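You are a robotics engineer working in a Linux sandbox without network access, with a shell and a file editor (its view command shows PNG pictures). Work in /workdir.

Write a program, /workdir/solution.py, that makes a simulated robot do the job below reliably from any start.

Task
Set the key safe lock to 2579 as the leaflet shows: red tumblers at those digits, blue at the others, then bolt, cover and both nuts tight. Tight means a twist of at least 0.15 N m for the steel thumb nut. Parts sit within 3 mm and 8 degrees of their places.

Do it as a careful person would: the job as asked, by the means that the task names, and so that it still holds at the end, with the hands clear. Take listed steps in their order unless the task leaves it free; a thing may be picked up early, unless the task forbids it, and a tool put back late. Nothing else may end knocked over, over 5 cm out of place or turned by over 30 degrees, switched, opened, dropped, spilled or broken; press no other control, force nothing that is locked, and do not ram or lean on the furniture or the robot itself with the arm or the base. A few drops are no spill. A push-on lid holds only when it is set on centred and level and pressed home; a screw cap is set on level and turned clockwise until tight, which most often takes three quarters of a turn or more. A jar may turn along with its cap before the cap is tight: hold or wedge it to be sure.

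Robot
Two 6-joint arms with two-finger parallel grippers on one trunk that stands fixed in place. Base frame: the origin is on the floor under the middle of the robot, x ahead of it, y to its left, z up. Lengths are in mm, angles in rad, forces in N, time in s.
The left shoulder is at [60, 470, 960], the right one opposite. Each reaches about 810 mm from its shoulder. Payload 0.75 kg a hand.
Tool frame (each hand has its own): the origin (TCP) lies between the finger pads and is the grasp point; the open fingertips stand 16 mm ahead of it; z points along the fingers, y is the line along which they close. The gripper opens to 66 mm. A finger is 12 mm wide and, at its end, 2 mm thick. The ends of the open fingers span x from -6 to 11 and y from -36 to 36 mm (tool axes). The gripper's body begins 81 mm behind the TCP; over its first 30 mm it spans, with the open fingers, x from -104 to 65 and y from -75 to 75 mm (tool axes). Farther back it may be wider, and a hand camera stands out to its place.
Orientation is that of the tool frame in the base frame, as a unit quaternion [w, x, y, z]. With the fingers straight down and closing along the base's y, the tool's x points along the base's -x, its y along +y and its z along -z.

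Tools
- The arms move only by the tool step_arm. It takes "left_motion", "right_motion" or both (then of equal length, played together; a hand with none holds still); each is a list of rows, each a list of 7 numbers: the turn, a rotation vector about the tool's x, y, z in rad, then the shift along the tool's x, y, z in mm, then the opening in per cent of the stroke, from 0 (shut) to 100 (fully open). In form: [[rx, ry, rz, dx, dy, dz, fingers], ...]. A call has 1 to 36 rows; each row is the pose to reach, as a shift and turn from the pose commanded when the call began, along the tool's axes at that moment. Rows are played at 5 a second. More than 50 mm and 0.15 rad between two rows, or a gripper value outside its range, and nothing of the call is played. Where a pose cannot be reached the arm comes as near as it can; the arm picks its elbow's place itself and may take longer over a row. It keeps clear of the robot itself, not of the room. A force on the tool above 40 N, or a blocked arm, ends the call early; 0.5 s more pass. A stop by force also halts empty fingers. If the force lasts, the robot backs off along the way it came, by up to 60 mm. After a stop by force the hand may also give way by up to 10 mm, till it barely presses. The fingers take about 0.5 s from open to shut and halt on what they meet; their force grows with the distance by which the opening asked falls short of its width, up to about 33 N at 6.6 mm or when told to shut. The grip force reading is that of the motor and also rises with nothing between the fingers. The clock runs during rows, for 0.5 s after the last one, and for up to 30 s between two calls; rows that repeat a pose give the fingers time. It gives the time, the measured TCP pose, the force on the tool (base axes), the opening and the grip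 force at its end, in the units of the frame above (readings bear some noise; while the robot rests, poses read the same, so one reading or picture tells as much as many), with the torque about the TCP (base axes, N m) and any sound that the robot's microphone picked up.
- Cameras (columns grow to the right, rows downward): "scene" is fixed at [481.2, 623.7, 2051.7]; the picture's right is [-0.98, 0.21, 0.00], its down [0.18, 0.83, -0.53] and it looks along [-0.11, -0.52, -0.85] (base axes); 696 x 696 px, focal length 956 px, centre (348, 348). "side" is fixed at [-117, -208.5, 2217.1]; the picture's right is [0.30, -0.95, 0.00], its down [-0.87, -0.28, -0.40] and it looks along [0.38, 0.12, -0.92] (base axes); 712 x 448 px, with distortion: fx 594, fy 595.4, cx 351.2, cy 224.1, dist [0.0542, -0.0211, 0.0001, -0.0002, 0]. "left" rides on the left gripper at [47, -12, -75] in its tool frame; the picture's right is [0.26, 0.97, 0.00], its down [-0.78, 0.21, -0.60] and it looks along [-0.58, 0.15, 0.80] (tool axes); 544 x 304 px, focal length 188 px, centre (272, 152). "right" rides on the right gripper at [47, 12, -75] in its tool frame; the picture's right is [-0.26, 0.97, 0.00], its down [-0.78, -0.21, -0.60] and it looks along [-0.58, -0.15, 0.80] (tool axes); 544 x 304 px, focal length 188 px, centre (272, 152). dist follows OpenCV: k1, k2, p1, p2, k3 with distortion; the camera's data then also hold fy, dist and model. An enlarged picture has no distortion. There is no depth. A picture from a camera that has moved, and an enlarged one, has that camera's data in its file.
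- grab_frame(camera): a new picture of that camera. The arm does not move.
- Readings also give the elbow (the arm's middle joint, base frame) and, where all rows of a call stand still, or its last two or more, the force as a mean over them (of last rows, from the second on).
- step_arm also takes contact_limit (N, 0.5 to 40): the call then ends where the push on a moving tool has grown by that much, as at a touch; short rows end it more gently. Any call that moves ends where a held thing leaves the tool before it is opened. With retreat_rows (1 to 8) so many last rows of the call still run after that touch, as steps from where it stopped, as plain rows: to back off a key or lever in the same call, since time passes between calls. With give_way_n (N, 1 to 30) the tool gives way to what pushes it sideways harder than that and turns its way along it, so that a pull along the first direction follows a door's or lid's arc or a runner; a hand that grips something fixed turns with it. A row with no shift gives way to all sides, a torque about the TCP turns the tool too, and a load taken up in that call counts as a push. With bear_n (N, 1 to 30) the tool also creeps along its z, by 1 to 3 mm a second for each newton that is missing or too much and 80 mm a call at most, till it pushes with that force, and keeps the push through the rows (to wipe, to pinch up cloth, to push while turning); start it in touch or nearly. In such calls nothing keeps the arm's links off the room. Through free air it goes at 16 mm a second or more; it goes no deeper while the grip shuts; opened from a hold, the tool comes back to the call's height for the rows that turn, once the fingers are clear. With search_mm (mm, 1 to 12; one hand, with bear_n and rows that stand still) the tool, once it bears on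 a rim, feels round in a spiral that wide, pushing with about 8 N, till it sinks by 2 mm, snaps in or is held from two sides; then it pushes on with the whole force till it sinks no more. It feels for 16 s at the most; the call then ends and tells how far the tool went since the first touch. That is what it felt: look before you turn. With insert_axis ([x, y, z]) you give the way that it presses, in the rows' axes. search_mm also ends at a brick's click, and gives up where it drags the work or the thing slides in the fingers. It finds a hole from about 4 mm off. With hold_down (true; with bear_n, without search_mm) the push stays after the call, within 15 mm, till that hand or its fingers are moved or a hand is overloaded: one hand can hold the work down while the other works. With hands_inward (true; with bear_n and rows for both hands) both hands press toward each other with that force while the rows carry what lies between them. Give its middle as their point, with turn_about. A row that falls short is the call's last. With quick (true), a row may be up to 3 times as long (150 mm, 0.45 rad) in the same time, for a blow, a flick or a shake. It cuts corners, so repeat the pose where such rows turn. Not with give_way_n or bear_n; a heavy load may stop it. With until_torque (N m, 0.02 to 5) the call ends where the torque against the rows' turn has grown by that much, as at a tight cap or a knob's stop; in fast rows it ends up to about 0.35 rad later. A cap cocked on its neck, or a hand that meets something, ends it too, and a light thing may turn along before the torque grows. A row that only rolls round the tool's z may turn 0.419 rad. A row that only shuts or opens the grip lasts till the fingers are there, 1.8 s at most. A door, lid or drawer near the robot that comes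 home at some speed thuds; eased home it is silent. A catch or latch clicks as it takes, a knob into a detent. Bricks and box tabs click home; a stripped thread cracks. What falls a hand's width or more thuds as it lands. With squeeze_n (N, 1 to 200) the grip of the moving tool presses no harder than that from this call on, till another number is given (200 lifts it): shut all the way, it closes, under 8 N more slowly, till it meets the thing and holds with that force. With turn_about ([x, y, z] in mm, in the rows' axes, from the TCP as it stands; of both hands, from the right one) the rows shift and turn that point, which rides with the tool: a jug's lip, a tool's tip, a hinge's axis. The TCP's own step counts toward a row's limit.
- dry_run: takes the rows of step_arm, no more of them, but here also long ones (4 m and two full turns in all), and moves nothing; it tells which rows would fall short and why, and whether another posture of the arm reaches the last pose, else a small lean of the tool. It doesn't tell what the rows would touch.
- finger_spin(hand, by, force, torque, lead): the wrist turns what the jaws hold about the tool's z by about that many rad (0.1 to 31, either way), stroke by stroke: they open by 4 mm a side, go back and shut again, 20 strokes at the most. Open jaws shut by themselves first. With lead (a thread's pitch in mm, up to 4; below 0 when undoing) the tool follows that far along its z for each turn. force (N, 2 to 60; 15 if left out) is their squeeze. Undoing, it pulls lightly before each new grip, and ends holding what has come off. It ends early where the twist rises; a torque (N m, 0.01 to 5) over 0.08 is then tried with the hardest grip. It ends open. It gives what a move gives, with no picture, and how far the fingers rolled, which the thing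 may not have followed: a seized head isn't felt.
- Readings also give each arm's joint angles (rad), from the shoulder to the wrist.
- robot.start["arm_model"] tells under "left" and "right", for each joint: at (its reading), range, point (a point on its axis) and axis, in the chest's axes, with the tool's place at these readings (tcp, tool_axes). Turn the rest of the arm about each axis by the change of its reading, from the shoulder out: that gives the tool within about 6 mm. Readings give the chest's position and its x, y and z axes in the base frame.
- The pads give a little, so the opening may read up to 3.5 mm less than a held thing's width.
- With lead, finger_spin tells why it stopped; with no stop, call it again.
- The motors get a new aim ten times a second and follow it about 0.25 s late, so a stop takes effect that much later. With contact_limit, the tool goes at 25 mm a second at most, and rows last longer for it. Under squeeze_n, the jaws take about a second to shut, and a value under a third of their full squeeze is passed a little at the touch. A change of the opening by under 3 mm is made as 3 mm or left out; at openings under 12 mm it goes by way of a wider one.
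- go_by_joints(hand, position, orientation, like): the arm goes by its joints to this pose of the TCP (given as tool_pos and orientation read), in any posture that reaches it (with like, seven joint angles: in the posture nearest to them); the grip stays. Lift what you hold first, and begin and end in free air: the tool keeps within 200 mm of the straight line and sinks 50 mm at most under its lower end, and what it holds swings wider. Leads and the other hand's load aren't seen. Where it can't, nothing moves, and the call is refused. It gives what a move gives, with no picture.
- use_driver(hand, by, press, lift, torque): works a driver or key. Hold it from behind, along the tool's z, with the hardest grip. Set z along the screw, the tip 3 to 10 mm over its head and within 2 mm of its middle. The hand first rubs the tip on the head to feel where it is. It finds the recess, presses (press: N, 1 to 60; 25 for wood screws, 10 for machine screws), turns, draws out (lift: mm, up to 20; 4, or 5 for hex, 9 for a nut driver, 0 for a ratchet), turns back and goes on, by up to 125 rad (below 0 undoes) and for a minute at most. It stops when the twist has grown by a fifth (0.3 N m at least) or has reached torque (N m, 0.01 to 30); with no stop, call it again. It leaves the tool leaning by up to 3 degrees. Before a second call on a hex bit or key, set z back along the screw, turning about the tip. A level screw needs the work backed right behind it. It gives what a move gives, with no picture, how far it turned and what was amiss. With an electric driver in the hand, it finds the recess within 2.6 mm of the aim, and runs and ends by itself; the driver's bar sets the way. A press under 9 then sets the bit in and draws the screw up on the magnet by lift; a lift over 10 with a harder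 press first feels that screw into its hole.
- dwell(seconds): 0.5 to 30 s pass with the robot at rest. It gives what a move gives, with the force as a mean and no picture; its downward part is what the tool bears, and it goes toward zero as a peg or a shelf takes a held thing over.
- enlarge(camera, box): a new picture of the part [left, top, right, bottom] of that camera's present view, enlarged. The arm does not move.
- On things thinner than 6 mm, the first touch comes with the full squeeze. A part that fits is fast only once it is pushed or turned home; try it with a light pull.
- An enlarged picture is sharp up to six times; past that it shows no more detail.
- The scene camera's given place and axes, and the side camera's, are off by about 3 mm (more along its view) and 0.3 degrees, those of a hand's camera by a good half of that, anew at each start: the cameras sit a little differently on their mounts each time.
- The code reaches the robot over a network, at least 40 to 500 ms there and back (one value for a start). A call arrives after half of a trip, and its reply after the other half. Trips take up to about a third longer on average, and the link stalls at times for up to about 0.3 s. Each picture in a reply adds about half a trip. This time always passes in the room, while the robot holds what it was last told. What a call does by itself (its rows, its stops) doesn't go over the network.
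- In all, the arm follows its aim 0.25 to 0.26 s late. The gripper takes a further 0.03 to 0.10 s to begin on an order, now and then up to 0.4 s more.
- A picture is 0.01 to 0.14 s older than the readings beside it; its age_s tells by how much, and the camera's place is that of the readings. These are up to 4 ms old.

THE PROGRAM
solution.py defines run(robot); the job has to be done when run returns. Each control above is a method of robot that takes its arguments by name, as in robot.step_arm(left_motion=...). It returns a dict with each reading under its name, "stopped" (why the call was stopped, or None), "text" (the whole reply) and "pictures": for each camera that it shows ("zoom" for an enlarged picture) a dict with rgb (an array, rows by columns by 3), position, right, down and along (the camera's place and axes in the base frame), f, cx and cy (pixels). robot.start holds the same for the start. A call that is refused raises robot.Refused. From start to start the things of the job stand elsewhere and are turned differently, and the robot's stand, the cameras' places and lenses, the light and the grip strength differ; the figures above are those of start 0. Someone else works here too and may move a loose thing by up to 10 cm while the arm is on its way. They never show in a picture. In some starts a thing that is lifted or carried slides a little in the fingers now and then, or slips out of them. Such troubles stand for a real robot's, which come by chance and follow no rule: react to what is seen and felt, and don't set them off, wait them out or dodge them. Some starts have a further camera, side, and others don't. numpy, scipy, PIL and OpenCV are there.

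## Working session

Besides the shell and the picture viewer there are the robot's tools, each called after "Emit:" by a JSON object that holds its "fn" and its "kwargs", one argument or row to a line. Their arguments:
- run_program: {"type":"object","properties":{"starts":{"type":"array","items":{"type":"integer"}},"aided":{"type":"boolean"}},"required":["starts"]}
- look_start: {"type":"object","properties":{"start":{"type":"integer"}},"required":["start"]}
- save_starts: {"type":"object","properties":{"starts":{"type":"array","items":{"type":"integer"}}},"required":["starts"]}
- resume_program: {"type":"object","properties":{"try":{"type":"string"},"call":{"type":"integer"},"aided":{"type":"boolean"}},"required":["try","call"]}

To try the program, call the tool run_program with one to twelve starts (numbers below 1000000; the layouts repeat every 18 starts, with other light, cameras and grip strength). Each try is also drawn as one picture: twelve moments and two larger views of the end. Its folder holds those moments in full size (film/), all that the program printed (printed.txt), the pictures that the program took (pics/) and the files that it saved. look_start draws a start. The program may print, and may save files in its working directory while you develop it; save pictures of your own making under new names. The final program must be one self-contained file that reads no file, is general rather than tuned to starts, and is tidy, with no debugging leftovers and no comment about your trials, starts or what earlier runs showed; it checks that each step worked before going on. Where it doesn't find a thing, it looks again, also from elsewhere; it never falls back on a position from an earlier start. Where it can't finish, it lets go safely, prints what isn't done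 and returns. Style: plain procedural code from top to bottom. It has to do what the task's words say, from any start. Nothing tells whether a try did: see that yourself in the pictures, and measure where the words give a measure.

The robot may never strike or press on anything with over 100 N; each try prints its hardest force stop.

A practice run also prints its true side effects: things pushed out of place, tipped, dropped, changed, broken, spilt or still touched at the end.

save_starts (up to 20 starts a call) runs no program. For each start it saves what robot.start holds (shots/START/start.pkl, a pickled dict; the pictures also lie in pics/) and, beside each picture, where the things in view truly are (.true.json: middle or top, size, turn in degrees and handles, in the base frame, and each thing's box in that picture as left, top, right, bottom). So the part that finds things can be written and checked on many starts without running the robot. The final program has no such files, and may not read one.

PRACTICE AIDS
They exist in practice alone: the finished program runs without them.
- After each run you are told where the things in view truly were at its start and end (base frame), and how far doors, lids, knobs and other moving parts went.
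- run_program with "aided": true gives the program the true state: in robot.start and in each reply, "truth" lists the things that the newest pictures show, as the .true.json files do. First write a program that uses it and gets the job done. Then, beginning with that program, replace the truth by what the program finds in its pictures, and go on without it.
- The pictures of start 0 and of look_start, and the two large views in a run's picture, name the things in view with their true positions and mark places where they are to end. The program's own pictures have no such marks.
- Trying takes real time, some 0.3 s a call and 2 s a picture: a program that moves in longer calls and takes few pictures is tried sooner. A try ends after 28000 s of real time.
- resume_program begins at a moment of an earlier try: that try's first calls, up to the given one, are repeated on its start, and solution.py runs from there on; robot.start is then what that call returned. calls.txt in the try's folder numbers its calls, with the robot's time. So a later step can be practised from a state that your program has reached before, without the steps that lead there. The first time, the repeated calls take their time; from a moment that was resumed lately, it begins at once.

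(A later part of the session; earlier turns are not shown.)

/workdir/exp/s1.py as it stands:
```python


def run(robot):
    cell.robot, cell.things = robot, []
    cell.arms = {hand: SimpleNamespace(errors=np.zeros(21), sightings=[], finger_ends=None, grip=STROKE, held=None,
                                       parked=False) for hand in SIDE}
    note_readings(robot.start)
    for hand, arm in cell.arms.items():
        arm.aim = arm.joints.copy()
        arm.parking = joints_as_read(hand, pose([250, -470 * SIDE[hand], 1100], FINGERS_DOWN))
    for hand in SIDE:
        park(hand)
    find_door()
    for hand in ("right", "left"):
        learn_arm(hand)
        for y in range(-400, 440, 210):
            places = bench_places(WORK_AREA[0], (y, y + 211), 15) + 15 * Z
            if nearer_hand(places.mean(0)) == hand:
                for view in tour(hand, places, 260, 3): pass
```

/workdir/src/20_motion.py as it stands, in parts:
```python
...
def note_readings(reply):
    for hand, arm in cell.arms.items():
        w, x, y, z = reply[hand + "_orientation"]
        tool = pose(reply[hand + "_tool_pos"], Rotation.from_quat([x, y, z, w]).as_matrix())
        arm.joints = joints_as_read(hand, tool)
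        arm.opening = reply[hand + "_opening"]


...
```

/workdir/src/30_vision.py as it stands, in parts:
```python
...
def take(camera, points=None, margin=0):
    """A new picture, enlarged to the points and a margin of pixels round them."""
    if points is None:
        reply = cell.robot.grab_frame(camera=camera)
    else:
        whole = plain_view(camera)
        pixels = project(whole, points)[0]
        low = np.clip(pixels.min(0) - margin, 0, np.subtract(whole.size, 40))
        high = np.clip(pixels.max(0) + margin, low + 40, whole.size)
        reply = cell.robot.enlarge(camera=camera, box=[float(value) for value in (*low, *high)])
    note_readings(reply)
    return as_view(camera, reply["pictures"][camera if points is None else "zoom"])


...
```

```bash
cd /workdir && ls runs runs/009* && cat tools_log.py tools_view.py tools_truth.py mk.sh && cat runs/009*/printed.txt | head -30
```

```text
runs:
002_start8
003_start3
004_start0
005_start1
006_start1
008_start22
008_start26
009_start3

runs/009_start3:
calls.txt
film
film.png
log.pkl
pics
printed.txt
solution.py
state.pkl
import pickle,cv2,numpy as np,sys
from tools_view import *
def load(d):
    L=pickle.load(open(f'runs/{d}/log.pkl','rb'))
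    for e in L:
        if e['pic']['rgb'].ndim<3: e['pic']['rgb']=cv2.imdecode(e['pic']['rgb'],1)
    return L
if __name__=='__main__':
    L=load(sys.argv[1])
    print([(i,e['tag'],e['cam']) for i,e in enumerate(L)])
    S=[e for e in L if e['cam']=='scene']
    sheet([e['pic']['rgb'] for e in S],3,'v/a.png',labels=[e['tag'] for e in S],size=(600,600))
    for h,o in (('left','b'),('right','c')):
        S=[(i,e) for i,e in enumerate(L) if e['cam']==h]
        sheet([e['pic']['rgb'] for i,e in S],3,f'v/{o}.png',labels=[str(i)+e['tag'] for i,e in S])
import pickle,sys,numpy as np,cv2
from PIL import Image
def sheet(ims,cols,out='v/a.png',gamma=.75,labels=None,size=None):
    if size: ims=[cv2.resize(i,size,interpolation=cv2.INTER_AREA) for i in ims]
    H=max(i.shape[0] for i in ims);W=max(i.shape[1] for i in ims)
    rows=(len(ims)+cols-1)//cols
    c=np.zeros((rows*H,cols*W,3),np.uint8)
    for k,i in enumerate(ims):
        i=np.ascontiguousarray((255*(i/255.)**gamma).astype(np.uint8))
        if labels: cv2.putText(i,str(labels[k]),(4,16),0,.55,(255,255,0),1,cv2.LINE_AA)
        c[k//cols*H:k//cols*H+i.shape[0],k%cols*W:k%cols*W+i.shape[1]]=i
    Image.fromarray(c).save(out)
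def proj(p,X):
    d=np.array(X,float)-p['position']
    return np.stack([p['cx']+p['f']*(d@p['right'])/(d@p['along']),p['cy']+p['f']*(d@p['down'])/(d@p['along'])],-1)
def unproj(p,uv,z):
    uv=np.array(uv,float)
    d=p['along']+((uv[...,:1]-p['cx'])*p['right']+(uv[...,1:]-p['cy'])*p['down'])/p['f']
    return p['position']+d*((z-p['position'][2])/d[...,2:])
def rect(p,c,z,hx,hy,s=8):
    # image: columns = -y, rows = -x
    ys=c[1]+hy-(np.arange(int(2*hy*s))+.5)/s; xs=c[0]+hx-(np.arange(int(2*hx*s))+.5)/s
    X=np.stack(np.broadcast_arrays(xs[:,None],ys[None,:],z),-1)
    uv=(proj(p,X)-.5).astype(np.float32)
    return cv2.remap(p['rgb'],uv[...,0],uv[...,1],cv2.INTER_CUBIC)
import json,glob,sys
def truth(s):
    out=[]
    for f in glob.glob(f'shots/{s}/pics/*.true.json'):
        for t in json.load(open(f))['things']:
            if not any(o['name']==t['name'] and o['centre']==t['centre'] for o in out): out.append(t)
    return sorted(out,key=lambda t:t['name'])
if __name__=='__main__':
  for s in range(18):
    T=truth(s)
    print(s,len(T),' '.join(f"{''.join(w[0] for w in t['name'].split())}({t['centre'][0]:.0f},{t['centre'][1]:.0f},{t['centre'][2]:.0f};{t['yaw']:.0f}{' T%d'%t['tilt'] if t['tilt'] else ''})" for t in T))
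#!/bin/bash
cat src/*.py "$@" > solution.py; python -m pyflakes solution.py 2>/dev/null | head; python -c "import ast;ast.parse(open('solution.py').read())"; wc -l solution.py
Traceback (most recent call last):
  File "solution.py", line 882, in run
    try: _run(Spy(robot))
         ~~~~^^^^^^^^^^^^
  File "solution.py", line 843, in run
    find_door()
    ~~~~~~~~~^^
  File "solution.py", line 786, in find_door
    view = take("scene")
  File "solution.py", line 347, in take
    note_readings(reply)
    ~~~~~~~~~~~~~^^^^^^^
  File "solution.py", line 184, in note_readings
    w, x, y, z = reply[hand + "_orientation"]
                 ~~~~~^^^^^^^^^^^^^^^^^^^^^^^
KeyError: 'left_orientation'

calls 3 time 8.2
```

View /workdir/start0/pics/000_scene.png

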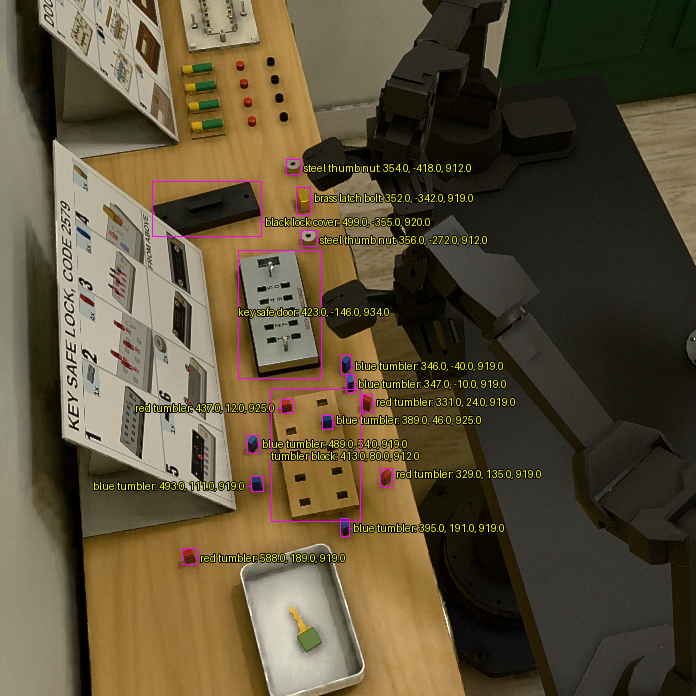

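```bash
cd /workdir && python - <<'E'
s=open('src/30_vision.py').read()
s=s.replace("    note_readings(reply)\n    return as_view","    return as_view")
open('src/30_vision.py','w').write(s)
E
./mk.sh exp/s1.py exp/harness.py; ls v pics | head -40; cat shots/0/pics/000_scene.true.json | head -c 2500
```

```text
884 solution.py
pics:

v:
a.png
b.png
c.png
cal.pkl
doors.pkl
m0.png
m1.png
m2.png
{"time_s": 0.0, "things": [{"name": "blue tumbler", "centre": [346.0, -40.0, 919.0], "size": [8.0, 12.0, 28.0], "yaw": 130.0, "tilt": 0, "foot_top_z": [905.0, 933.0], "box": [341, 355, 351, 374]}, {"name": "red tumbler", "centre": [588.0, 189.0, 919.0], "size": [8.0, 12.0, 28.0], "yaw": 96.0, "tilt": 0, "foot_top_z": [905.0, 933.0], "box": [182, 548, 196, 564]}, {"name": "blue tumbler", "centre": [347.0, -10.0, 919.0], "size": [8.0, 12.0, 28.0], "yaw": 3.0, "tilt": 0, "foot_top_z": [905.0, 933.0], "box": [346, 374, 354, 393]}, {"name": "blue tumbler", "centre": [395.0, 191.0, 919.0], "size": [8.0, 12.0, 28.0], "yaw": -167.0, "tilt": 0, "foot_top_z": [905.0, 933.0], "box": [340, 518, 349, 536]}, {"name": "red tumbler", "centre": [329.0, 135.0, 919.0], "size": [8.0, 12.0, 28.0], "yaw": -61.0, "tilt": 0, "foot_top_z": [905.0, 933.0], "box": [380, 468, 392, 486]}, {"name": "blue tumbler", "centre": [489.0, 54.0, 919.0], "size": [8.0, 12.0, 28.0], "yaw": 137.0, "tilt": 0, "foot_top_z": [905.0, 933.0], "box": [247, 435, 258, 453]}, {"name": "red tumbler", "centre": [437.0, 12.0, 925.0], "size": [8.0, 12.0, 28.0], "yaw": -90.0, "tilt": 0, "foot_top_z": [911.0, 939.0], "box": [281, 399, 292, 413]}, {"name": "blue tumbler", "centre": [389.0, 46.0, 925.0], "size": [8.0, 12.0, 28.0], "yaw": -90.0, "tilt": 0, "foot_top_z": [911.0, 939.0], "box": [322, 415, 332, 429]}, {"name": "red tumbler", "centre":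 [331.0, 24.0, 919.0], "size": [8.0, 12.0, 28.0], "yaw": -128.0, "tilt": 0, "foot_top_z": [905.0, 933.0], "box": [362, 394, 372, 412]}, {"name": "blue tumbler", "centre": [493.0, 111.0, 919.0], "size": [8.0, 12.0, 28.0], "yaw": 87.0, "tilt": 0, "foot_top_z": [905.0, 933.0], "box": [251, 476, 263, 491]}, {"name": "brass latch bolt", "centre": [352.0, -342.0, 919.0], "size": [14.0, 30.0, 28.0], "yaw": 6.0, "tilt": 0, "foot_top_z": [905.0, 933.0], "box": [296, 187, 310, 214]}, {"name": "black lock cover", "centre": [499.0, -355.0, 920.0], "size": [154.0, 58.0, 30.0], "yaw": -173.0, "tilt": 0, "foot_top_z": [905.0, 935.0], "box": [152, 181, 261, 236]}, {"name": "steel thumb nut", "centre": [356.0, -272.0, 912.0], "size": [23.0, 22.0, 15.0], "yaw": 11.0, "tilt": 0, "foot_top_z": [905.0, 920.0], "box": [301, 230, 316, 246]}, {"name": "steel thumb nut", "centre": [354.0, -418.0, 912.0], "size": [23.0, 22.0, 15.0], "yaw": -100.0, "tilt": 0, "foot_top_z": [905.0, 920.0], "box": [286, 159, 300, 174]}, {"name": "tumbler block", "centre": [413.0, 80.0, 912.0], "size": [170.0, 86.0, 1
```

Emit:
{"fn": "run_program", "kwargs": {
  "starts": [3],
  "aided": true
}}

```text
start 3: the program ran to its end; ended at 159 s after 70 calls; force stops 0; side effects: none; picture: runs/010_start3/film.png
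truly, at the start (base frame, mm): blue tumbler middle [347.0, 28.0, 919.0], turned 0.0 degrees; red tumbler middle [420.0, 141.0, 919.0], turned 171.0 degrees; blue tumbler middle [289.0, -31.0, 919.0], turned -149.0 degrees; blue tumbler middle [318.0, 223.0, 925.0], turned -85.0 degrees; red tumbler middle [274.0, 136.0, 919.0], turned -116.0 degrees; blue tumbler middle [424.0, 105.0, 919.0], turned 96.0 degrees; red tumbler middle [418.0, 69.0, 919.0], turned 177.0 degrees; blue tumbler middle [306.0, 16.0, 919.0], turned 92.0 degrees; red tumbler middle [320.0, 189.0, 925.0], turned -85.0 degrees; blue tumbler middle [371.0, 159.0, 925.0], turned -85.0 degrees; brass latch bolt middle [298.0, -363.0, 919.0], turned 133.0 degrees; black lock cover middle [390.0, -307.0, 920.0], turned -86.0 degrees; steel thumb nut middle [283.0, -190.0, 912.0], turned -100.0 degrees; steel thumb nut middle [304.0, -312.0, 912.0], turned -2.0 degrees; key safe door middle [373.0, -96.0, 934.0], turned -90.0 degrees; tumbler block middle [347.0, 157.0, 912.0], turned -85.0 degrees
truly, at the end (base frame, mm): blue tumbler middle [347.0, 28.0, 919.0], turned 0.0 degrees; red tumbler middle [420.0, 141.0, 919.0], turned 171.0 degrees; blue tumbler middle [289.0, -31.0, 919.0], turned -149.0 degrees; blue tumbler middle [318.0, 223.0, 925.0], turned -85.0 degrees; red tumbler middle [274.0, 136.0, 919.0], turned -116.0 degrees; blue tumbler middle [424.0, 105.0, 919.0], turned 96.0 degrees; red tumbler middle [418.0, 69.0, 919.0], turned 177.0 degrees; blue tumbler middle [306.0, 16.0, 919.0], turned 92.0 degrees; red tumbler middle [320.0, 189.0, 925.0], turned -85.0 degrees; blue tumbler middle [371.0, 159.0, 925.0], turned -85.0 degrees; brass latch bolt middle [298.0, -363.0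, 919.0], turned 133.0 degrees; black lock cover middle [390.0, -307.0, 920.0], turned -86.0 degrees; steel thumb nut middle [283.0, -190.0, 912.0], turned -100.0 degrees; steel thumb nut middle [304.0, -312.0, 912.0], turned -2.0 degrees; tumbler block middle [347.0, 157.0, 912.0], turned -85.0 degrees; rubber grommet middle [300.0, -483.0, 910.0], turned -90.0 degrees
door [367.32 -93.59 933.  ] 0.6415892740885417 0.9916351963746227
leaflet [ 99.96  30.04 -28.  ] -0.020510026393144865 0.7318701379359951 0.7846553002223868
leaflet [ 104.17 -580.91  -28.  ] -0.00865146094001376 0.494653869373529 0.8917586287861
right door view 0.9922583081570999 1051.0 [-9.77 -4.08 -0.8  -0.04  0.09 -0.09]
right door view 0.993013595166163 1051.7999999999997 [ 2.66 -3.21  1.77 -0.    0.03 -0.09]
right door view 0.9748808154447075 806.9936231884056 [ 1.18 -0.75  0.59  0.01  0.01 -0.01]
right door view 0.9654376210480672 961.5576811594202 [ 0.95 -2.26  0.65 -0.01  0.    0.01]
right door view 0.99612915407855 1055.1 [ 0.84 -0.04 -0.42  0.   -0.01 -0.  ]
right door view 0.985890042934978 1024.322608695652 [ 0.94 -0.54  0.21 -0.   -0.   -0.  ]
left door view 0.9912827291037263 1049.9666666666667 [ 2.04 -1.47  0.81 -0.    0.05 -0.08]
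left door view 0.9857439577039275 1044.1 [ 1.66  0.72 -3.04  0.   -0.01  0.01]
left door view 0.9909994964753274 1049.6666666666665 [ 0.59 -0.67  0.08 -0.    0.01  0.  ]
left door view 0.9899551463644948 972.3942028985506 [ 0.52 -0.52  0.02 -0.    0.    0.  ]
left door view 1.0 932.891304347826 [-0.13 -1.07 -0.5  -0.    0.   -0.  ]
left door view 0.9891567830428569 926.831304347826 [-0.57 -0.86 -0.46 -0.    0.   -0.  ]
calls 70 time 159.3
```

Emit:
{"fn": "run_program", "kwargs": {
  "starts": [4,5,6,8,10,12,13,15,17],
  "aided": true
}}

```text
start 4: the program ran to its end; ended at 174 s after 74 calls; force stops 0; side effects: none; picture: runs/011_start4/film.png
truly, at the start (base frame, mm): blue tumbler middle [486.0, 122.0, 919.0], turned -111.0 degrees; red tumbler middle [467.0, 254.0, 911.0], turned 24.0 degrees; blue tumbler middle [329.0, 39.0, 919.0], turned 3.0 degrees; blue tumbler middle [336.0, 237.0, 919.0], turned -57.0 degrees; red tumbler middle [485.0, 74.0, 919.0], turned 12.0 degrees; blue tumbler middle [544.0, 275.0, 919.0], turned -38.0 degrees; red tumbler middle [344.0, 135.0, 919.0], turned -90.0 degrees; blue tumbler middle [381.0, 90.0, 919.0], turned 85.0 degrees; red tumbler middle [365.0, 243.0, 919.0], turned -4.0 degrees; blue tumbler middle [472.0, 151.0, 919.0], turned 141.0 degrees; brass latch bolt middle [331.0, -203.0, 919.0], turned -25.0 degrees; black lock cover middle [459.0, -289.0, 920.0], turned -91.0 degrees; steel thumb nut middle [395.0, -178.0, 912.0], turned 19.0 degrees; steel thumb nut middle [366.0, -306.0, 912.0], turned 118.0 degrees; key safe door middle [423.0, -46.0, 934.0], turned -90.0 degrees; tumbler block middle [413.0, 180.0, 912.0], turned -90.0 degrees
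truly, at the end (base frame, mm): blue tumbler middle [486.0, 122.0, 919.0], turned -111.0 degrees; red tumbler middle [467.0, 254.0, 911.0], turned 24.0 degrees; blue tumbler middle [329.0, 39.0, 919.0], turned 3.0 degrees; blue tumbler middle [336.0, 237.0, 919.0], turned -57.0 degrees; red tumbler middle [485.0, 74.0, 919.0], turned 12.0 degrees; blue tumbler middle [544.0, 275.0, 919.0], turned -38.0 degrees; red tumbler middle [344.0, 135.0, 919.0], turned -90.0 degrees; blue tumbler middle [381.0, 90.0, 919.0], turned 85.0 degrees; red tumbler middle [365.0, 243.0, 919.0], turned -4.0 degrees; blue tumbler middle [472.0, 151.0, 919.0], turned 141.0 degrees; brass latch bolt middle [331.0, -203.0, 919.0], turned -25.0 degrees; black lock cover middle [459.0, -289.0, 920.0], turned -91.0 degrees; steel thumb nut middle [395.0, -178.0, 912.0], turned 19.0 degrees; steel thumb nut middle [366.0, -306.0, 912.0], turned 118.0 degrees; key tray middle [468.0, 400.0, 927.0], turned -85.0 degrees; door key middle [468.0, 400.0, 912.0], turned -70.0 degrees
door [421.87 -47.98 933.  ] 0.7368190104166666 0.8954269560838917
leaflet [ 95.24  34.03 -28.  ] -0.0033045166346593563 0.6975884424497003 0.8486625788678575
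leaflet [  62.59 -749.79  -28.  ] -0.12 0.0 0.0
right door view 0.9919828604949713 1014.6086956521739 [ 4.17 -4.48  0.04 -0.06  0.02  0.09]
right door view 0.975106998992951 1032.8333333333335 [ 7.96  0.49  7.09  0.03 -0.03 -0.01]
right door view 0.9713964406032505 875.0536231884057 [-0.49  0.01  1.44 -0.    0.01 -0.  ]
right door view 0.9922583081570999 1051.0 [-0.92 -0.85 -0.87  0.    0.    0.  ]
right door view 0.997526424574434 1032.3791304347824 [ 0.33  0.37 -0.34 -0.01 -0.   -0.  ]
right door view 0.9825322485990127 742.4782608695652 [ 1.79  0.72  0.16  0.   -0.01 -0.  ]
left door view 0.9922525190688133 1042.9695652173914 [ 2.11 -4.63 -3.99  0.01  0.   -0.04]
left door view 0.9815898791540788 1039.7 [-1.76 -0.33 -2.01  0.    0.01 -0.  ]
left door view 1.0 1059.1999999999998 [ 1.02 -0.69  0.24 -0.    0.01  0.01]
left door view 0.989764519617955 972.1510144927536 [-0.   -0.1   0.22 -0.    0.    0.  ]
left door view 0.9906697538051032 980.3797101449275 [ 0.14 -2.02 -1.54 -0.01  0.   -0.  ]
left door view 0.9742986909682249 960.3492753623187 [-0.67 -1.35 -0.4  -0.01  0.01 -0.  ]
calls 74 time 174.2

start 5: the program ran to its end; ended at 165 s after 70 calls; force stops 0; side effects: none; picture: runs/011_start5/film.png
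truly, at the start (base frame, mm): blue tumbler middle [533.0, 123.0, 919.0], turned 53.0 degrees; red tumbler middle [535.0, 279.0, 919.0], turned 75.0 degrees; blue tumbler middle [374.0, 90.0, 919.0], turned -25.0 degrees; blue tumbler middle [380.0, 316.0, 919.0], turned -94.0 degrees; red tumbler middle [378.0, 280.0, 919.0], turned -89.0 degrees; blue tumbler middle [539.0, 200.0, 919.0], turned 154.0 degrees; red tumbler middle [487.0, 162.0, 925.0], turned -90.0 degrees; blue tumbler middle [377.0, 127.0, 919.0], turned 166.0 degrees; red tumbler middle [385.0, 188.0, 919.0], turned 7.0 degrees; blue tumbler middle [533.0, 170.0, 919.0], turned 135.0 degrees; brass latch bolt middle [437.0, -304.0, 919.0], turned 38.0 degrees; black lock cover middle [513.0, -252.0, 920.0], turned 99.0 degrees; steel thumb nut middle [436.0, -249.0, 912.0], turned 146.0 degrees; steel thumb nut middle [448.0, -142.0, 912.0], turned 80.0 degrees; key safe door middle [473.0, 4.0, 934.0], turned -90.0 degrees; tumbler block middle [463.0, 230.0, 912.0], turned -90.0 degrees
truly, at the end (base frame, mm): blue tumbler middle [533.0, 123.0, 919.0], turned 53.0 degrees; red tumbler middle [535.0, 279.0, 919.0], turned 75.0 degrees; blue tumbler middle [374.0, 90.0, 919.0], turned -25.0 degrees; blue tumbler middle [380.0, 316.0, 919.0], turned -94.0 degrees; red tumbler middle [378.0, 280.0, 919.0], turned -89.0 degrees; blue tumbler middle [539.0, 200.0, 919.0], turned 154.0 degrees; red tumbler middle [487.0, 162.0, 925.0], turned -90.0 degrees; blue tumbler middle [377.0, 127.0, 919.0], turned 166.0 degrees; red tumbler middle [385.0, 188.0, 919.0], turned 7.0 degrees; blue tumbler middle [533.0, 170.0, 919.0], turned 135.0 degrees; brass latch bolt middle [437.0, -304.0, 919.0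], turned 38.0 degrees; black lock cover middle [513.0, -252.0, 920.0], turned 99.0 degrees; steel thumb nut middle [436.0, -249.0, 912.0], turned 146.0 degrees; steel thumb nut middle [448.0, -142.0, 912.0], turned 80.0 degrees; key tray middle [518.0, 450.0, 927.0], turned -85.0 degrees; door key middle [518.0, 449.0, 912.0], turned -70.0 degrees
truly, parts that move: guide book drawer slides from 0 (shut) to 275 (open) mm: 0 at the start, 0 to 0 on the way, 0 at the end
door [476.96   5.62 933.  ] 0.7081931966145834 0.9695176014711681
leaflet [ 97.45  27.66 -28.  ] -0.0022888260239908296 0.6981294454350645 0.9885778275475924
leaflet [ 101.81 -577.    -28.  ] -0.002818422923530208 0.5607089502206121 0.9502374784110535
right door view 0.9904290345527597 1021.0289855072463 [ 7.84 -5.28 -6.15 -0.05 -0.03  0.11]
right door view 0.9875377643504534 1046.0 [ 2.56  2.94  1.14  0.01 -0.06  0.05]
right door view 0.9888595166163144 1047.4 [-1.15  0.06 -0.53  0.    0.   -0.  ]
right door view 0.9956798013533262 944.9304347826086 [ 0.35 -0.47 -0.37 -0.   -0.01 -0.  ]
right door view 0.9817341605191825 963.5046376811592 [-0.78 -2.52 -1.72 -0.    0.    0.  ]
right door view 0.9909552009606579 892.2057971014492 [ 0.62 -0.91 -0.2  -0.   -0.    0.  ]
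left door view 0.99612915407855 1055.1 [ 4.18 -0.65  2.12  0.08 -0.04  0.04]
left door view 0.99612915407855 1055.1 [ 3.   -9.77 -1.66 -0.03 -0.03  0.04]
left door view 0.9816747121152416 1039.7898550724638 [ 4.62 -6.56  0.79 -0.03  0.    0.  ]
left door view 0.9899643038380966 992.3617391304348 [ 0.23 -0.61 -0.16 -0.    0.    0.  ]
left door view 0.9969267493928117 832.5968115942028 [ 0.79 -2.32  0.32 -0.01  0.   -0.  ]
left door view 0.9898892285441935 1003.8466666666666 [-0.5  -1.84 -0.81 -0.01  0.   -0.01]
calls 70 time 164.8

start 6: the program ran to its end; ended at 176 s after 70 calls; force stops 0; side effects: none; picture: runs/011_start6/film.png
truly, at the start (base frame, mm): blue tumbler middle [291.0, 55.0, 919.0], turned 88.0 degrees; red tumbler middle [449.0, 174.0, 919.0], turned -124.0 degrees; blue tumbler middle [314.0, -22.0, 919.0], turned -24.0 degrees; blue tumbler middle [278.0, 146.0, 919.0], turned -83.0 degrees; red tumbler middle [284.0, 104.0, 919.0], turned 4.0 degrees; blue tumbler middle [438.0, 122.0, 919.0], turned 140.0 degrees; red tumbler middle [365.0, -11.0, 919.0], turned 98.0 degrees; blue tumbler middle [314.0, 20.0, 911.0], turned -1.0 degrees; red tumbler middle [312.0, 100.0, 919.0], turned 75.0 degrees; blue tumbler middle [387.0, 80.0, 925.0], turned -90.0 degrees; brass latch bolt middle [314.0, -411.0, 919.0], turned 96.0 degrees; black lock cover middle [390.0, -404.0, 920.0], turned -95.0 degrees; steel thumb nut middle [341.0, -273.0, 912.0], turned -13.0 degrees; steel thumb nut middle [289.0, -348.0, 912.0], turned 173.0 degrees; key safe door middle [373.0, -146.0, 934.0], turned -90.0 degrees; tumbler block middle [363.0, 80.0, 912.0], turned -90.0 degrees
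truly, at the end (base frame, mm): blue tumbler middle [291.0, 55.0, 919.0], turned 88.0 degrees; red tumbler middle [449.0, 174.0, 919.0], turned -124.0 degrees; blue tumbler middle [314.0, -22.0, 919.0], turned -24.0 degrees; blue tumbler middle [278.0, 146.0, 919.0], turned -83.0 degrees; red tumbler middle [284.0, 104.0, 919.0], turned 4.0 degrees; blue tumbler middle [438.0, 122.0, 919.0], turned 140.0 degrees; red tumbler middle [365.0, -11.0, 919.0], turned 98.0 degrees; blue tumbler middle [314.0, 20.0, 911.0], turned -1.0 degrees; red tumbler middle [312.0, 100.0, 919.0], turned 75.0 degrees; blue tumbler middle [387.0, 80.0, 925.0], turned -90.0 degrees; brass latch bolt middle [314.0, -411.0, 919.0], turned 96.0 degrees; black lock cover middle [390.0, -404.0, 920.0], turned -95.0 degrees; steel thumb nut middle [341.0, -273.0, 912.0], turned -13.0 degrees; steel thumb nut middle [289.0, -348.0, 912.0], turned 173.0 degrees; key tray middle [418.0, 300.0, 927.0], turned -85.0 degrees; rubber grommet middle [300.0, -533.0, 910.0], turned -90.0 degrees
door [ 382.48 -147.5   933.  ] 0.7734790852864584 0.7594451924339946
leaflet [ 97.38  53.31 -28.  ] 0.021396796423057068 0.735442028306935 0.9932018128499066
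leaflet [ 102.15 -564.72  -28.  ] -0.005736748399687694 0.5878681904560811 0.9820143884892086
right door view 1.0 1022.8086956521738 [ 7.53 -2.52 -1.72 -0.04  0.04  0.03]
right door view 0.9905035304882981 1029.1159420289855 [ 0.79 -0.26 -3.2   0.   -0.01 -0.01]
right door view 0.9910783803010189 1025.7057971014492 [ 0.55  1.32 -4.35  0.    0.01  0.01]
right door view 0.9887994918484014 1015.2391304347825 [ 1.29 -0.95  2.06 -0.01 -0.   -0.  ]
right door view 0.9922583081570999 1051.0 [-0.16  0.22  0.86 -0.   -0.01 -0.  ]
right door view 0.995166163141994 1054.08 [ 1.51 -0.72  0.2  -0.   -0.01 -0.  ]
left door view 0.9847776829108106 1043.0765217391304 [10.8   2.09 -4.29  0.04  0.   -0.03]
left door view 0.9918156570039923 993.7130434782607 [ 5.2   1.87 -0.97  0.01  0.01 -0.02]
left door view 0.9644812394597612 966.4353623188404 [ 0.27 -0.9  -0.33 -0.   -0.   -0.  ]
left door view 0.961166387773517 925.023188405797 [-1.21 -0.45  0.77  0.    0.   -0.  ]
left door view 0.9831381301185209 896.3484057971013 [ 0.76  0.63  0.64  0.   -0.    0.  ]
left door view 1.0 982.1478260869565 [-0.23  0.48 -0.04  0.    0.   -0.  ]
calls 70 time 175.4

start 8: the program ran to its end; ended at 186 s after 69 calls; force stops 0; side effects: none; picture: runs/011_start8/film.png
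truly, at the start (base frame, mm): blue tumbler middle [449.0, 290.0, 919.0], turned 141.0 degrees; red tumbler middle [506.0, 352.0, 919.0], turned -53.0 degrees; blue tumbler middle [282.0, 207.0, 919.0], turned -21.0 degrees; blue tumbler middle [279.0, 302.0, 919.0], turned -92.0 degrees; red tumbler middle [295.0, 247.0, 911.0], turned 99.0 degrees; blue tumbler middle [425.0, 251.0, 919.0], turned -54.0 degrees; red tumbler middle [387.0, 162.0, 925.0], turned -90.0 degrees; blue tumbler middle [339.0, 196.0, 925.0], turned -90.0 degrees; red tumbler middle [293.0, 389.0, 919.0], turned 31.0 degrees; blue tumbler middle [387.0, 230.0, 925.0], turned -90.0 degrees; brass latch bolt middle [308.0, -327.0, 919.0], turned 158.0 degrees; black lock cover middle [398.0, -235.0, 920.0], turned -108.0 degrees; steel thumb nut middle [314.0, -153.0, 912.0], turned -133.0 degrees; steel thumb nut middle [280.0, -206.0, 912.0], turned -65.0 degrees; tumbler block middle [363.0, 230.0, 912.0], turned -90.0 degrees; rubber grommet middle [300.0, -473.0, 910.0], turned -90.0 degrees
truly, at the end (base frame, mm): blue tumbler middle [449.0, 290.0, 919.0], turned 141.0 degrees; red tumbler middle [506.0, 352.0, 919.0], turned -53.0 degrees; blue tumbler middle [282.0, 207.0, 919.0], turned -21.0 degrees; blue tumbler middle [279.0, 302.0, 919.0], turned -92.0 degrees; red tumbler middle [295.0, 247.0, 911.0], turned 99.0 degrees; blue tumbler middle [425.0, 251.0, 919.0], turned -54.0 degrees; red tumbler middle [387.0, 162.0, 925.0], turned -90.0 degrees; blue tumbler middle [339.0, 196.0, 925.0], turned -90.0 degrees; red tumbler middle [293.0, 389.0, 919.0], turned 31.0 degrees; blue tumbler middle [387.0, 230.0, 925.0], turned -90.0 degrees; brass latch bolt middle [308.0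, -327.0, 919.0], turned 158.0 degrees; black lock cover middle [398.0, -235.0, 920.0], turned -108.0 degrees; steel thumb nut middle [314.0, -153.0, 912.0], turned -133.0 degrees; steel thumb nut middle [280.0, -206.0, 912.0], turned -65.0 degrees; key tray middle [418.0, 450.0, 927.0], turned -85.0 degrees; door key middle [418.0, 450.0, 912.0], turned -70.0 degrees
door [374.71   8.38 933.  ] 0.6122060139973958 0.9588683282980867
leaflet [101.13  33.12 -28.  ] 0.020386858713331096 0.6468609953579837 0.9724517906336089
leaflet [  48.19 -587.99  -28.  ] 0.05104298702837963 0.24197425190200153 0.6817375886524824
right door view 0.9976166070118245 1032.4724637681159 [ 5.31  3.3   0.18 -0.01 -0.02 -0.05]
right door view 0.9977134408106529 959.9443478260868 [-3.67 -4.4  -3.16 -0.01  0.03  0.02]
right door view 0.9785465650860372 1036.4765217391305 [-2.26  1.63  0.46  0.01  0.02  0.01]
right door view 0.9897237009293016 1036.3095652173913 [ 0.44 -0.4  -0.91  0.01 -0.    0.  ]
right door view 0.9867367074236595 952.2695652173912 [ 0.48 -0.05 -0.53 -0.   -0.    0.  ]
right door view 0.9949553554888666 973.0014492753621 [-0.11  0.28 -0.17  0.   -0.   -0.  ]
left door view 0.9867634172002779 1041.1898550724638 [-13.     0.94  -2.07  -0.04  -0.01  -0.11]
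left door view 0.9955255607679144 912.2159420289854 [-6.65  0.42  1.87  0.04  0.05 -0.04]
left door view 0.9951956732832012 1021.91884057971 [-1.49  0.77 -2.11  0.01  0.01  0.01]
left door view 0.9873572909714939 960.5927536231883 [ 0.35 -1.38 -1.27  0.   -0.   -0.  ]
left door view 0.9685944322797329 994.3295652173913 [ 1.1   0.46  1.13  0.   -0.01  0.  ]
left door view 0.9892176383194713 987.1660869565217 [-1.13  0.94  0.48  0.01  0.01  0.  ]
calls 69 time 185.3

start 10: the program ran to its end; ended at 127 s after 56 calls; force stops 0; side effects: none; picture: runs/011_start10/film.png
truly, at the start (base frame, mm): blue tumbler middle [387.0, -4.0, 925.0], turned -90.0 degrees; red tumbler middle [493.0, 58.0, 919.0], turned 155.0 degrees; blue tumbler middle [279.0, -60.0, 919.0], turned 109.0 degrees; blue tumbler middle [316.0, 143.0, 919.0], turned 155.0 degrees; red tumbler middle [277.0, -15.0, 919.0], turned -5.0 degrees; blue tumbler middle [442.0, 72.0, 919.0], turned -96.0 degrees; red tumbler middle [387.0, -71.0, 919.0], turned 127.0 degrees; blue tumbler middle [299.0, -32.0, 909.0], turned 20.0 degrees; red tumbler middle [276.0, 49.0, 919.0], turned 180.0 degrees; blue tumbler middle [420.0, -50.0, 919.0], turned -147.0 degrees; brass latch bolt middle [309.0, -491.0, 919.0], turned 53.0 degrees; black lock cover middle [403.0, -410.0, 920.0], turned -90.0 degrees; steel thumb nut middle [287.0, -359.0, 912.0], turned -73.0 degrees; steel thumb nut middle [324.0, -448.0, 912.0], turned 91.0 degrees; key safe door middle [373.0, -196.0, 934.0], turned -90.0 degrees; key safe leaflet middle [544.0, -184.0, 1038.0], turned -90.0 degrees
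truly, at the end (base frame, mm): blue tumbler middle [387.0, -4.0, 925.0], turned -90.0 degrees; red tumbler middle [493.0, 58.0, 919.0], turned 155.0 degrees; blue tumbler middle [279.0, -60.0, 919.0], turned 109.0 degrees; blue tumbler middle [316.0, 143.0, 919.0], turned 155.0 degrees; red tumbler middle [277.0, -15.0, 919.0], turned -5.0 degrees; blue tumbler middle [442.0, 72.0, 919.0], turned -96.0 degrees; red tumbler middle [387.0, -71.0, 919.0], turned 127.0 degrees; blue tumbler middle [299.0, -32.0, 909.0], turned 20.0 degrees; red tumbler middle [276.0, 49.0, 919.0], turned 180.0 degrees; blue tumbler middle [420.0, -50.0, 919.0], turned -147.0 degrees; brass latch bolt middle [309.0, -491.0, 919.0], turned 53.0 degrees; black lock cover middle [403.0, -410.0, 920.0], turned -90.0 degrees; steel thumb nut middle [287.0, -359.0, 912.0], turned -73.0 degrees; steel thumb nut middle [324.0, -448.0, 912.0], turned 91.0 degrees; rubber grommet middle [300.0, -583.0, 910.0], turned -90.0 degrees; red push cap middle [353.0, -583.0, 911.0], turned -90.0 degrees
door [413.27 259.77 933.  ] 0.13504928588867188 0.2197726476640834
leaflet [131.86  29.31 -28.  ] 0.0005567937315645642 0.2220164468843643 0.40393672798364877
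leaflet [ 129.5  -624.16  -28.  ] 0.05284619737493868 0.21960627624743792 0.49382800245515923
left door view 0.4192842061287628 430.54289855072466 [-5.57 19.19 13.21 -0.01 -0.03 -0.01]
left door view 0.25592231765158313 243.04608695652172 [-8.95 -4.74  0.11  0.06  0.04  0.06]
left door view 0.37020611673015463 392.12231884057974 [ 6.32 15.96 -2.03 -0.02  0.06  0.01]
left door view 0.3318094652805044 338.0359420289855 [-8.8  -2.12  6.08  0.03 -0.03 -0.02]
left door view 0.4307977971375316 382.7814492753624 [-16.89  -7.18   8.88   0.05  -0.02  -0.01]
left door view 0.3728198538926398 357.0139130434783 [10.59 -7.45  9.87  0.08  0.03 -0.03]
calls 56 time 126.7

start 12: the program ran to its end; ended at 188 s after 74 calls; force stops 0; side effects: none; picture: runs/011_start12/film.png
truly, at the start (base frame, mm): blue tumbler middle [387.0, -4.0, 925.0], turned -90.0 degrees; red tumbler middle [456.0, 121.0, 919.0], turned -156.0 degrees; blue tumbler middle [323.0, -63.0, 919.0], turned -100.0 degrees; blue tumbler middle [294.0, 102.0, 919.0], turned -147.0 degrees; red tumbler middle [339.0, 30.0, 925.0], turned -90.0 degrees; blue tumbler middle [387.0, 135.0, 909.0], turned 10.0 degrees; red tumbler middle [387.0, -38.0, 925.0], turned -90.0 degrees; blue tumbler middle [257.0, -87.0, 919.0], turned 64.0 degrees; red tumbler middle [364.0, 141.0, 919.0], turned -169.0 degrees; blue tumbler middle [462.0, 88.0, 919.0], turned -107.0 degrees; brass latch bolt middle [372.0, -526.0, 919.0], turned -142.0 degrees; black lock cover middle [403.0, -410.0, 920.0], turned -90.0 degrees; steel thumb nut middle [330.0, -329.0, 912.0], turned -125.0 degrees; steel thumb nut middle [341.0, -412.0, 912.0], turned -38.0 degrees; tumbler block middle [363.0, 30.0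, 912.0], turned -90.0 degrees; key safe door middle [373.0, -196.0, 934.0], turned -90.0 degrees
truly, at the end (base frame, mm): blue tumbler middle [387.0, -4.0, 925.0], turned -90.0 degrees; red tumbler middle [456.0, 121.0, 919.0], turned -156.0 degrees; blue tumbler middle [323.0, -63.0, 919.0], turned -100.0 degrees; blue tumbler middle [294.0, 102.0, 919.0], turned -147.0 degrees; red tumbler middle [339.0, 30.0, 925.0], turned -90.0 degrees; blue tumbler middle [387.0, 135.0, 909.0], turned 10.0 degrees; red tumbler middle [387.0, -38.0, 925.0], turned -90.0 degrees; blue tumbler middle [257.0, -87.0, 919.0], turned 64.0 degrees; red tumbler middle [364.0, 141.0, 919.0], turned -169.0 degrees; blue tumbler middle [462.0, 88.0, 919.0], turned -107.0 degrees; brass latch bolt middle [372.0, -526.0, 919.0], turned -142.0 degrees; black lock cover middle [403.0, -410.0, 920.0], turned -90.0 degrees; steel thumb nut middle [330.0, -329.0, 912.0], turned -125.0 degrees; steel thumb nut middle [341.0, -412.0, 912.0], turned -38.0 degrees; key tray middle [418.0, 250.0, 927.0], turned -85.0 degrees; door key middle [418.0, 249.0, 912.0], turned -70.0 degrees
truly, parts that move: guide book drawer slides from 0 (shut) to 275 (open) mm: 0 at the start, 0 to 0 on the way, 0 at the end
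door [ 374.24 -193.47  933.  ] 0.5459707438151041 0.8186599675992822
leaflet [ 86.68  10.86 -28.  ] -0.012797866811610959 0.7388775551155822 0.9793388429752066
leaflet [ 113.37 -597.87  -28.  ] 0.015304554059365122 0.0 0.416984213391399
right door view 0.9960843098336559 1042.9695652173914 [-2.97 -4.16 -2.24 -0.    0.04 -0.01]
right door view 0.9953423967774421 1054.2666666666664 [ 0.23 -3.35 -0.54 -0.02  0.   -0.  ]
right door view 0.9495235138956994 917.6814492753623 [-2.63  2.12 -0.84  0.01  0.    0.01]
right door view 0.99612915407855 1055.1 [-0.22 -0.18 -0.08  0.    0.    0.  ]
right door view 0.9813407312906233 894.0753623188405 [ 1.32 -0.2  -0.65  0.   -0.01 -0.01]
right door view 0.9912827291037263 1049.9666666666667 [-0.21 -1.21 -0.26 -0.01  0.    0.  ]
left door view 0.992548596112311 999.0217391304346 [-0.74  2.84 -5.46  0.04 -0.01 -0.  ]
left door view 0.9618482666800415 917.1808695652173 [-6.58 -1.43 -3.42 -0.    0.03  0.01]
left door view 0.9899233942251031 1007.9399999999999 [-1.43 -1.88  1.22 -0.01 -0.01  0.  ]
left door view 0.9714917652220009 924.3026086956521 [-1.03  0.1   0.66  0.    0.    0.01]
left door view 0.9898828370211186 751.4260869565217 [ 1.06  0.02 -0.05  0.   -0.    0.  ]
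left door view 0.9971669326166681 774.3434782608697 [ 1.29 -1.46 -0.51 -0.01 -0.01  0.  ]
calls 74 time 188.1

start 13: the program ran to its end; ended at 173 s after 76 calls; force stops 0; side effects: none; picture: runs/011_start13/film.png
truly, at the start (base frame, mm): blue tumbler middle [487.0, 96.0, 925.0], turned -90.0 degrees; red tumbler middle [487.0, 198.0, 925.0], turned -90.0 degrees; blue tumbler middle [381.0, 61.0, 919.0], turned -132.0 degrees; blue tumbler middle [364.0, 219.0, 919.0], turned -150.0 degrees; red tumbler middle [388.0, 24.0, 919.0], turned 175.0 degrees; blue tumbler middle [516.0, 23.0, 919.0], turned -80.0 degrees; red tumbler middle [546.0, 83.0, 919.0], turned 39.0 degrees; blue tumbler middle [467.0, 24.0, 919.0], turned -82.0 degrees; red tumbler middle [389.0, 111.0, 919.0], turned 180.0 degrees; blue tumbler middle [518.0, 165.0, 919.0], turned -93.0 degrees; brass latch bolt middle [397.0, -442.0, 919.0], turned 2.0 degrees; black lock cover middle [478.0, -301.0, 920.0], turned 82.0 degrees; steel thumb nut middle [386.0, -194.0, 912.0], turned -8.0 degrees; steel thumb nut middle [401.0, -364.0, 912.0], turned -43.0 degrees; tumbler block middle [463.0, 130.0, 912.0], turned -90.0 degrees; key safe door middle [473.0, -96.0, 934.0], turned -90.0 degrees
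truly, at the end (base frame, mm): blue tumbler middle [487.0, 96.0, 925.0], turned -90.0 degrees; red tumbler middle [487.0, 198.0, 925.0], turned -90.0 degrees; blue tumbler middle [381.0, 61.0, 919.0], turned -132.0 degrees; blue tumbler middle [364.0, 219.0, 919.0], turned -150.0 degrees; red tumbler middle [388.0, 24.0, 919.0], turned 175.0 degrees; blue tumbler middle [516.0, 23.0, 919.0], turned -80.0 degrees; red tumbler middle [546.0, 83.0, 919.0], turned 39.0 degrees; blue tumbler middle [467.0, 24.0, 919.0], turned -82.0 degrees; red tumbler middle [389.0, 111.0, 919.0], turned 180.0 degrees; blue tumbler middle [518.0, 165.0, 919.0], turned -93.0 degrees; brass latch bolt middle [397.0, -442.0, 919.0], turned 2.0 degrees; black lock cover middle [478.0, -301.0, 920.0], turned 82.0 degrees; steel thumb nut middle [386.0, -194.0, 912.0], turned -8.0 degrees; steel thumb nut middle [401.0, -364.0, 912.0], turned -43.0 degrees; key tray middle [518.0, 350.0, 927.0], turned -85.0 degrees; door key middle [518.0, 349.0, 912.0], turned -70.0 degrees
truly, parts that move: guide book drawer slides from 0 (shut) to 275 (open) mm: 0 at the start, 0 to 0 on the way, 0 at the end
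door [464.73 -78.7  933.  ] 0.7421713053385417 0.8021476421909891
leaflet [100.81 140.6  -28.  ] 0.022076591984237486 0.6429355569081764 0.6903492402026127
leaflet [ 103.18 -576.56  -28.  ] -0.01355283274645571 0.5466866126427283 0.9789915966386554
right door view 0.9958621794301377 973.1565217391303 [ -8.68 -17.09 -10.36  -0.03   0.02  -0.03]
right door view 0.9850830815709972 1043.4 [-2.84  1.97  2.19  0.02  0.01 -0.03]
right door view 0.9897504291434667 891.6173913043477 [ 0.64 -1.71  1.59 -0.01 -0.    0.01]
right door view 0.9937688821752266 1052.6 [-0.32 -0.85 -0.07  0.    0.    0.  ]
right door view 0.9975830815709971 1056.6399999999999 [-0.21  0.29 -0.34  0.    0.    0.01]
right door view 0.9894970894006385 1008.0652173913043 [ 0.96  0.4   0.15  0.   -0.01  0.  ]
left door view 0.9937655983186655 1052.5965217391304 [-15.03  -9.21  -2.45   0.01   0.04   0.02]
left door view 1.0 1059.1999999999998 [-13.83  -5.41   8.52  -0.04   0.05  -0.  ]
left door view 0.9862162558685447 896.2733333333332 [ -2.28 -10.13  -0.95  -0.03   0.    -0.02]
left door view 0.9823420911216649 980.2492753623187 [-1.46 -1.46  0.04 -0.    0.    0.  ]
left door view 0.9928217759145698 1023.495652173913 [ 0.96 -0.63 -0.07 -0.   -0.    0.  ]
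left door view 0.996831853645413 805.4834782608696 [ 0.51  1.11  1.8   0.01 -0.    0.  ]
calls 76 time 173.2

start 15: the program ran to its end; ended at 135 s after 54 calls; force stops 0; side effects: none; picture: runs/011_start15/film.png
truly, at the start (base frame, mm): blue tumbler middle [491.0, -154.0, 919.0], turned 56.0 degrees; red tumbler middle [557.0, 47.0, 919.0], turned 38.0 degrees; blue tumbler middle [336.0, -88.0, 919.0], turned -61.0 degrees; blue tumbler middle [372.0, 83.0, 919.0], turned 105.0 degrees; red tumbler middle [345.0, -20.0, 919.0], turned 28.0 degrees; blue tumbler middle [523.0, 4.0, 919.0], turned 35.0 degrees; red tumbler middle [338.0, -136.0, 919.0], turned -84.0 degrees; blue tumbler middle [335.0, -49.0, 919.0], turned -148.0 degrees; red tumbler middle [338.0, 19.0, 919.0], turned 79.0 degrees; blue tumbler middle [437.0, -70.0, 925.0], turned -90.0 degrees; brass latch bolt middle [348.0, -561.0, 919.0], turned 21.0 degrees; black lock cover middle [473.0, -545.0, 920.0], turned -85.0 degrees; steel thumb nut middle [348.0, -375.0, 912.0], turned 131.0 degrees; steel thumb nut middle [351.0, -446.0, 912.0], turned -47.0 degrees; key safe door middle [423.0, -296.0, 934.0], turned -90.0 degrees; key safe leaflet middle [623.0, -275.0, 1038.0], turned -90.0 degrees
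truly, at the end (base frame, mm): blue tumbler middle [491.0, -154.0, 919.0], turned 56.0 degrees; red tumbler middle [557.0, 47.0, 919.0], turned 38.0 degrees; blue tumbler middle [336.0, -88.0, 919.0], turned -61.0 degrees; blue tumbler middle [372.0, 83.0, 919.0], turned 105.0 degrees; red tumbler middle [345.0, -20.0, 919.0], turned 28.0 degrees; blue tumbler middle [523.0, 4.0, 919.0], turned 35.0 degrees; red tumbler middle [338.0, -136.0, 919.0], turned -84.0 degrees; blue tumbler middle [335.0, -49.0, 919.0], turned -148.0 degrees; red tumbler middle [338.0, 19.0, 919.0], turned 79.0 degrees; blue tumbler middle [437.0, -70.0, 925.0], turned -90.0 degrees; brass latch bolt middle [348.0, -561.0, 919.0], turned 21.0 degrees; black lock cover middle [473.0, -545.0, 920.0], turned -85.0 degrees; steel thumb nut middle [348.0, -375.0, 912.0], turned 131.0 degrees; steel thumb nut middle [351.0, -446.0, 912.0], turned -47.0 degrees; tumbler block middle [413.0, -70.0, 912.0], turned -90.0 degrees; key tray middle [468.0, 150.0, 927.0], turned -85.0 degrees
truly, parts that move: guide book drawer slides from 0 (shut) to 275 (open) mm: 0 at the start, 0 to 0 on the way, 0 at the end
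door [ 423.56 -302.61  933.  ] 0.6202335611979166 0.9834088620342399
leaflet [107.27  17.67 -28.  ] -0.007933282502365711 0.6598199295671019 0.7382920110192838
leaflet [ 100.11 -576.68  -28.  ] -0.00814940470579924 0.5438606239017382 0.694331778543906
right door view 0.99612915407855 1055.1 [-5.95 10.11 -2.41  0.02 -0.01 -0.05]
right door view 0.9159690752972449 921.8910144927535 [-1.44  0.89  0.37  0.01  0.    0.01]
right door view 0.9771673192290241 1011.3086956521738 [-0.48 -1.3  -0.23 -0.    0.    0.  ]
right door view 0.9929271202675226 1027.6191304347826 [ 1.21 -1.57 -0.25 -0.01 -0.01 -0.  ]
right door view 0.9834027143492822 973.6884057971013 [-0.62 -0.76 -0.85 -0.    0.    0.  ]
right door view 0.9907602610082423 973.2898550724635 [-0.81 -0.08 -0.01  0.    0.    0.  ]
calls 54 time 134.1

start 17: the program ran to its end; ended at 172 s after 71 calls; force stops 0; side effects: none; picture: runs/011_start17/film.png
truly, at the start (base frame, mm): blue tumbler middle [487.0, 46.0, 925.0], turned -90.0 degrees; red tumbler middle [548.0, 139.0, 919.0], turned -149.0 degrees; blue tumbler middle [389.0, -51.0, 919.0], turned -164.0 degrees; blue tumbler middle [387.0, 150.0, 919.0], turned -154.0 degrees; red tumbler middle [380.0, 36.0, 919.0], turned 62.0 degrees; blue tumbler middle [543.0, 102.0, 919.0], turned -128.0 degrees; red tumbler middle [487.0, 12.0, 925.0], turned -90.0 degrees; blue tumbler middle [370.0, 70.0, 919.0], turned 44.0 degrees; red tumbler middle [412.0, 88.0, 919.0], turned -178.0 degrees; blue tumbler middle [487.0, 80.0, 925.0], turned -90.0 degrees; brass latch bolt middle [456.0, -457.0, 919.0], turned 25.0 degrees; black lock cover middle [508.0, -342.0, 920.0], turned -89.0 degrees; steel thumb nut middle [369.0, -286.0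, 912.0], turned 71.0 degrees; steel thumb nut middle [383.0, -358.0, 912.0], turned 11.0 degrees; tumbler block middle [463.0, 80.0, 912.0], turned -90.0 degrees; key safe door middle [473.0, -146.0, 934.0], turned -90.0 degrees
truly, at the end (base frame, mm): blue tumbler middle [487.0, 46.0, 925.0], turned -90.0 degrees; red tumbler middle [548.0, 139.0, 919.0], turned -149.0 degrees; blue tumbler middle [389.0, -51.0, 919.0], turned -164.0 degrees; blue tumbler middle [387.0, 150.0, 919.0], turned -154.0 degrees; red tumbler middle [380.0, 36.0, 919.0], turned 62.0 degrees; blue tumbler middle [543.0, 102.0, 919.0], turned -128.0 degrees; red tumbler middle [487.0, 12.0, 925.0], turned -90.0 degrees; blue tumbler middle [370.0, 70.0, 919.0], turned 44.0 degrees; red tumbler middle [412.0, 88.0, 919.0], turned -178.0 degrees; blue tumbler middle [487.0, 80.0, 925.0], turned -90.0 degrees; brass latch bolt middle [456.0, -457.0, 919.0], turned 25.0 degrees; black lock cover middle [508.0, -342.0, 920.0], turned -89.0 degrees; steel thumb nut middle [369.0, -286.0, 912.0], turned 71.0 degrees; steel thumb nut middle [383.0, -358.0, 912.0], turned 11.0 degrees; key tray middle [518.0, 300.0, 927.0], turned -85.0 degrees; door key middle [518.0, 299.0, 912.0], turned -70.0 degrees
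door [ 472.14 -147.21  933.  ] 0.7054534505208333 0.8464140286352293
leaflet [ 79.56   4.09 -28.  ] 0.010043105631134041 0.6673562245826199 0.8760330578512396
leaflet [  97.25 -569.65  -28.  ] -0.014380245449672681 0.46715328467153283 0.9685087362860626
right door view 1.0 1059.1999999999998 [ 7.22  8.62 -4.46 -0.05 -0.05 -0.04]
right door view 0.9867320940756616 932.8565217391304 [6.77 3.22 5.29 0.01 0.02 0.03]
right door view 0.9900668899142155 1020.655652173913 [ 0.84 -1.88 -0.08 -0.01 -0.01  0.  ]
right door view 0.9564936729723296 908.3695652173913 [ 0.29 -0.76 -1.65 -0.01  0.    0.01]
right door view 0.9629896874818172 897.0768115942029 [-1.57 -2.49 -0.51 -0.01  0.   -0.  ]
right door view 0.9816968781470293 1039.8133333333333 [ 0.75 -0.02  0.05 -0.   -0.   -0.  ]
left door view 0.9794756043148473 973.5391304347825 [-0.61  4.54 -4.39  0.03  0.1  -0.08]
left door view 0.9893133962702486 814.6608695652174 [ 3.91 -4.38 -1.93 -0.02 -0.02 -0.01]
left door view 0.9496046925141751 844.4228985507245 [ 1.37 -1.48  0.43  0.    0.    0.  ]
left door view 0.9538862141452498 917.4104347826085 [ 0.21 -0.42 -0.34 -0.   -0.    0.  ]
left door view 0.9898011501420356 745.3460869565217 [ 0.96 -0.49 -0.61 -0.   -0.   -0.  ]
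calls 71 time 171.7
```

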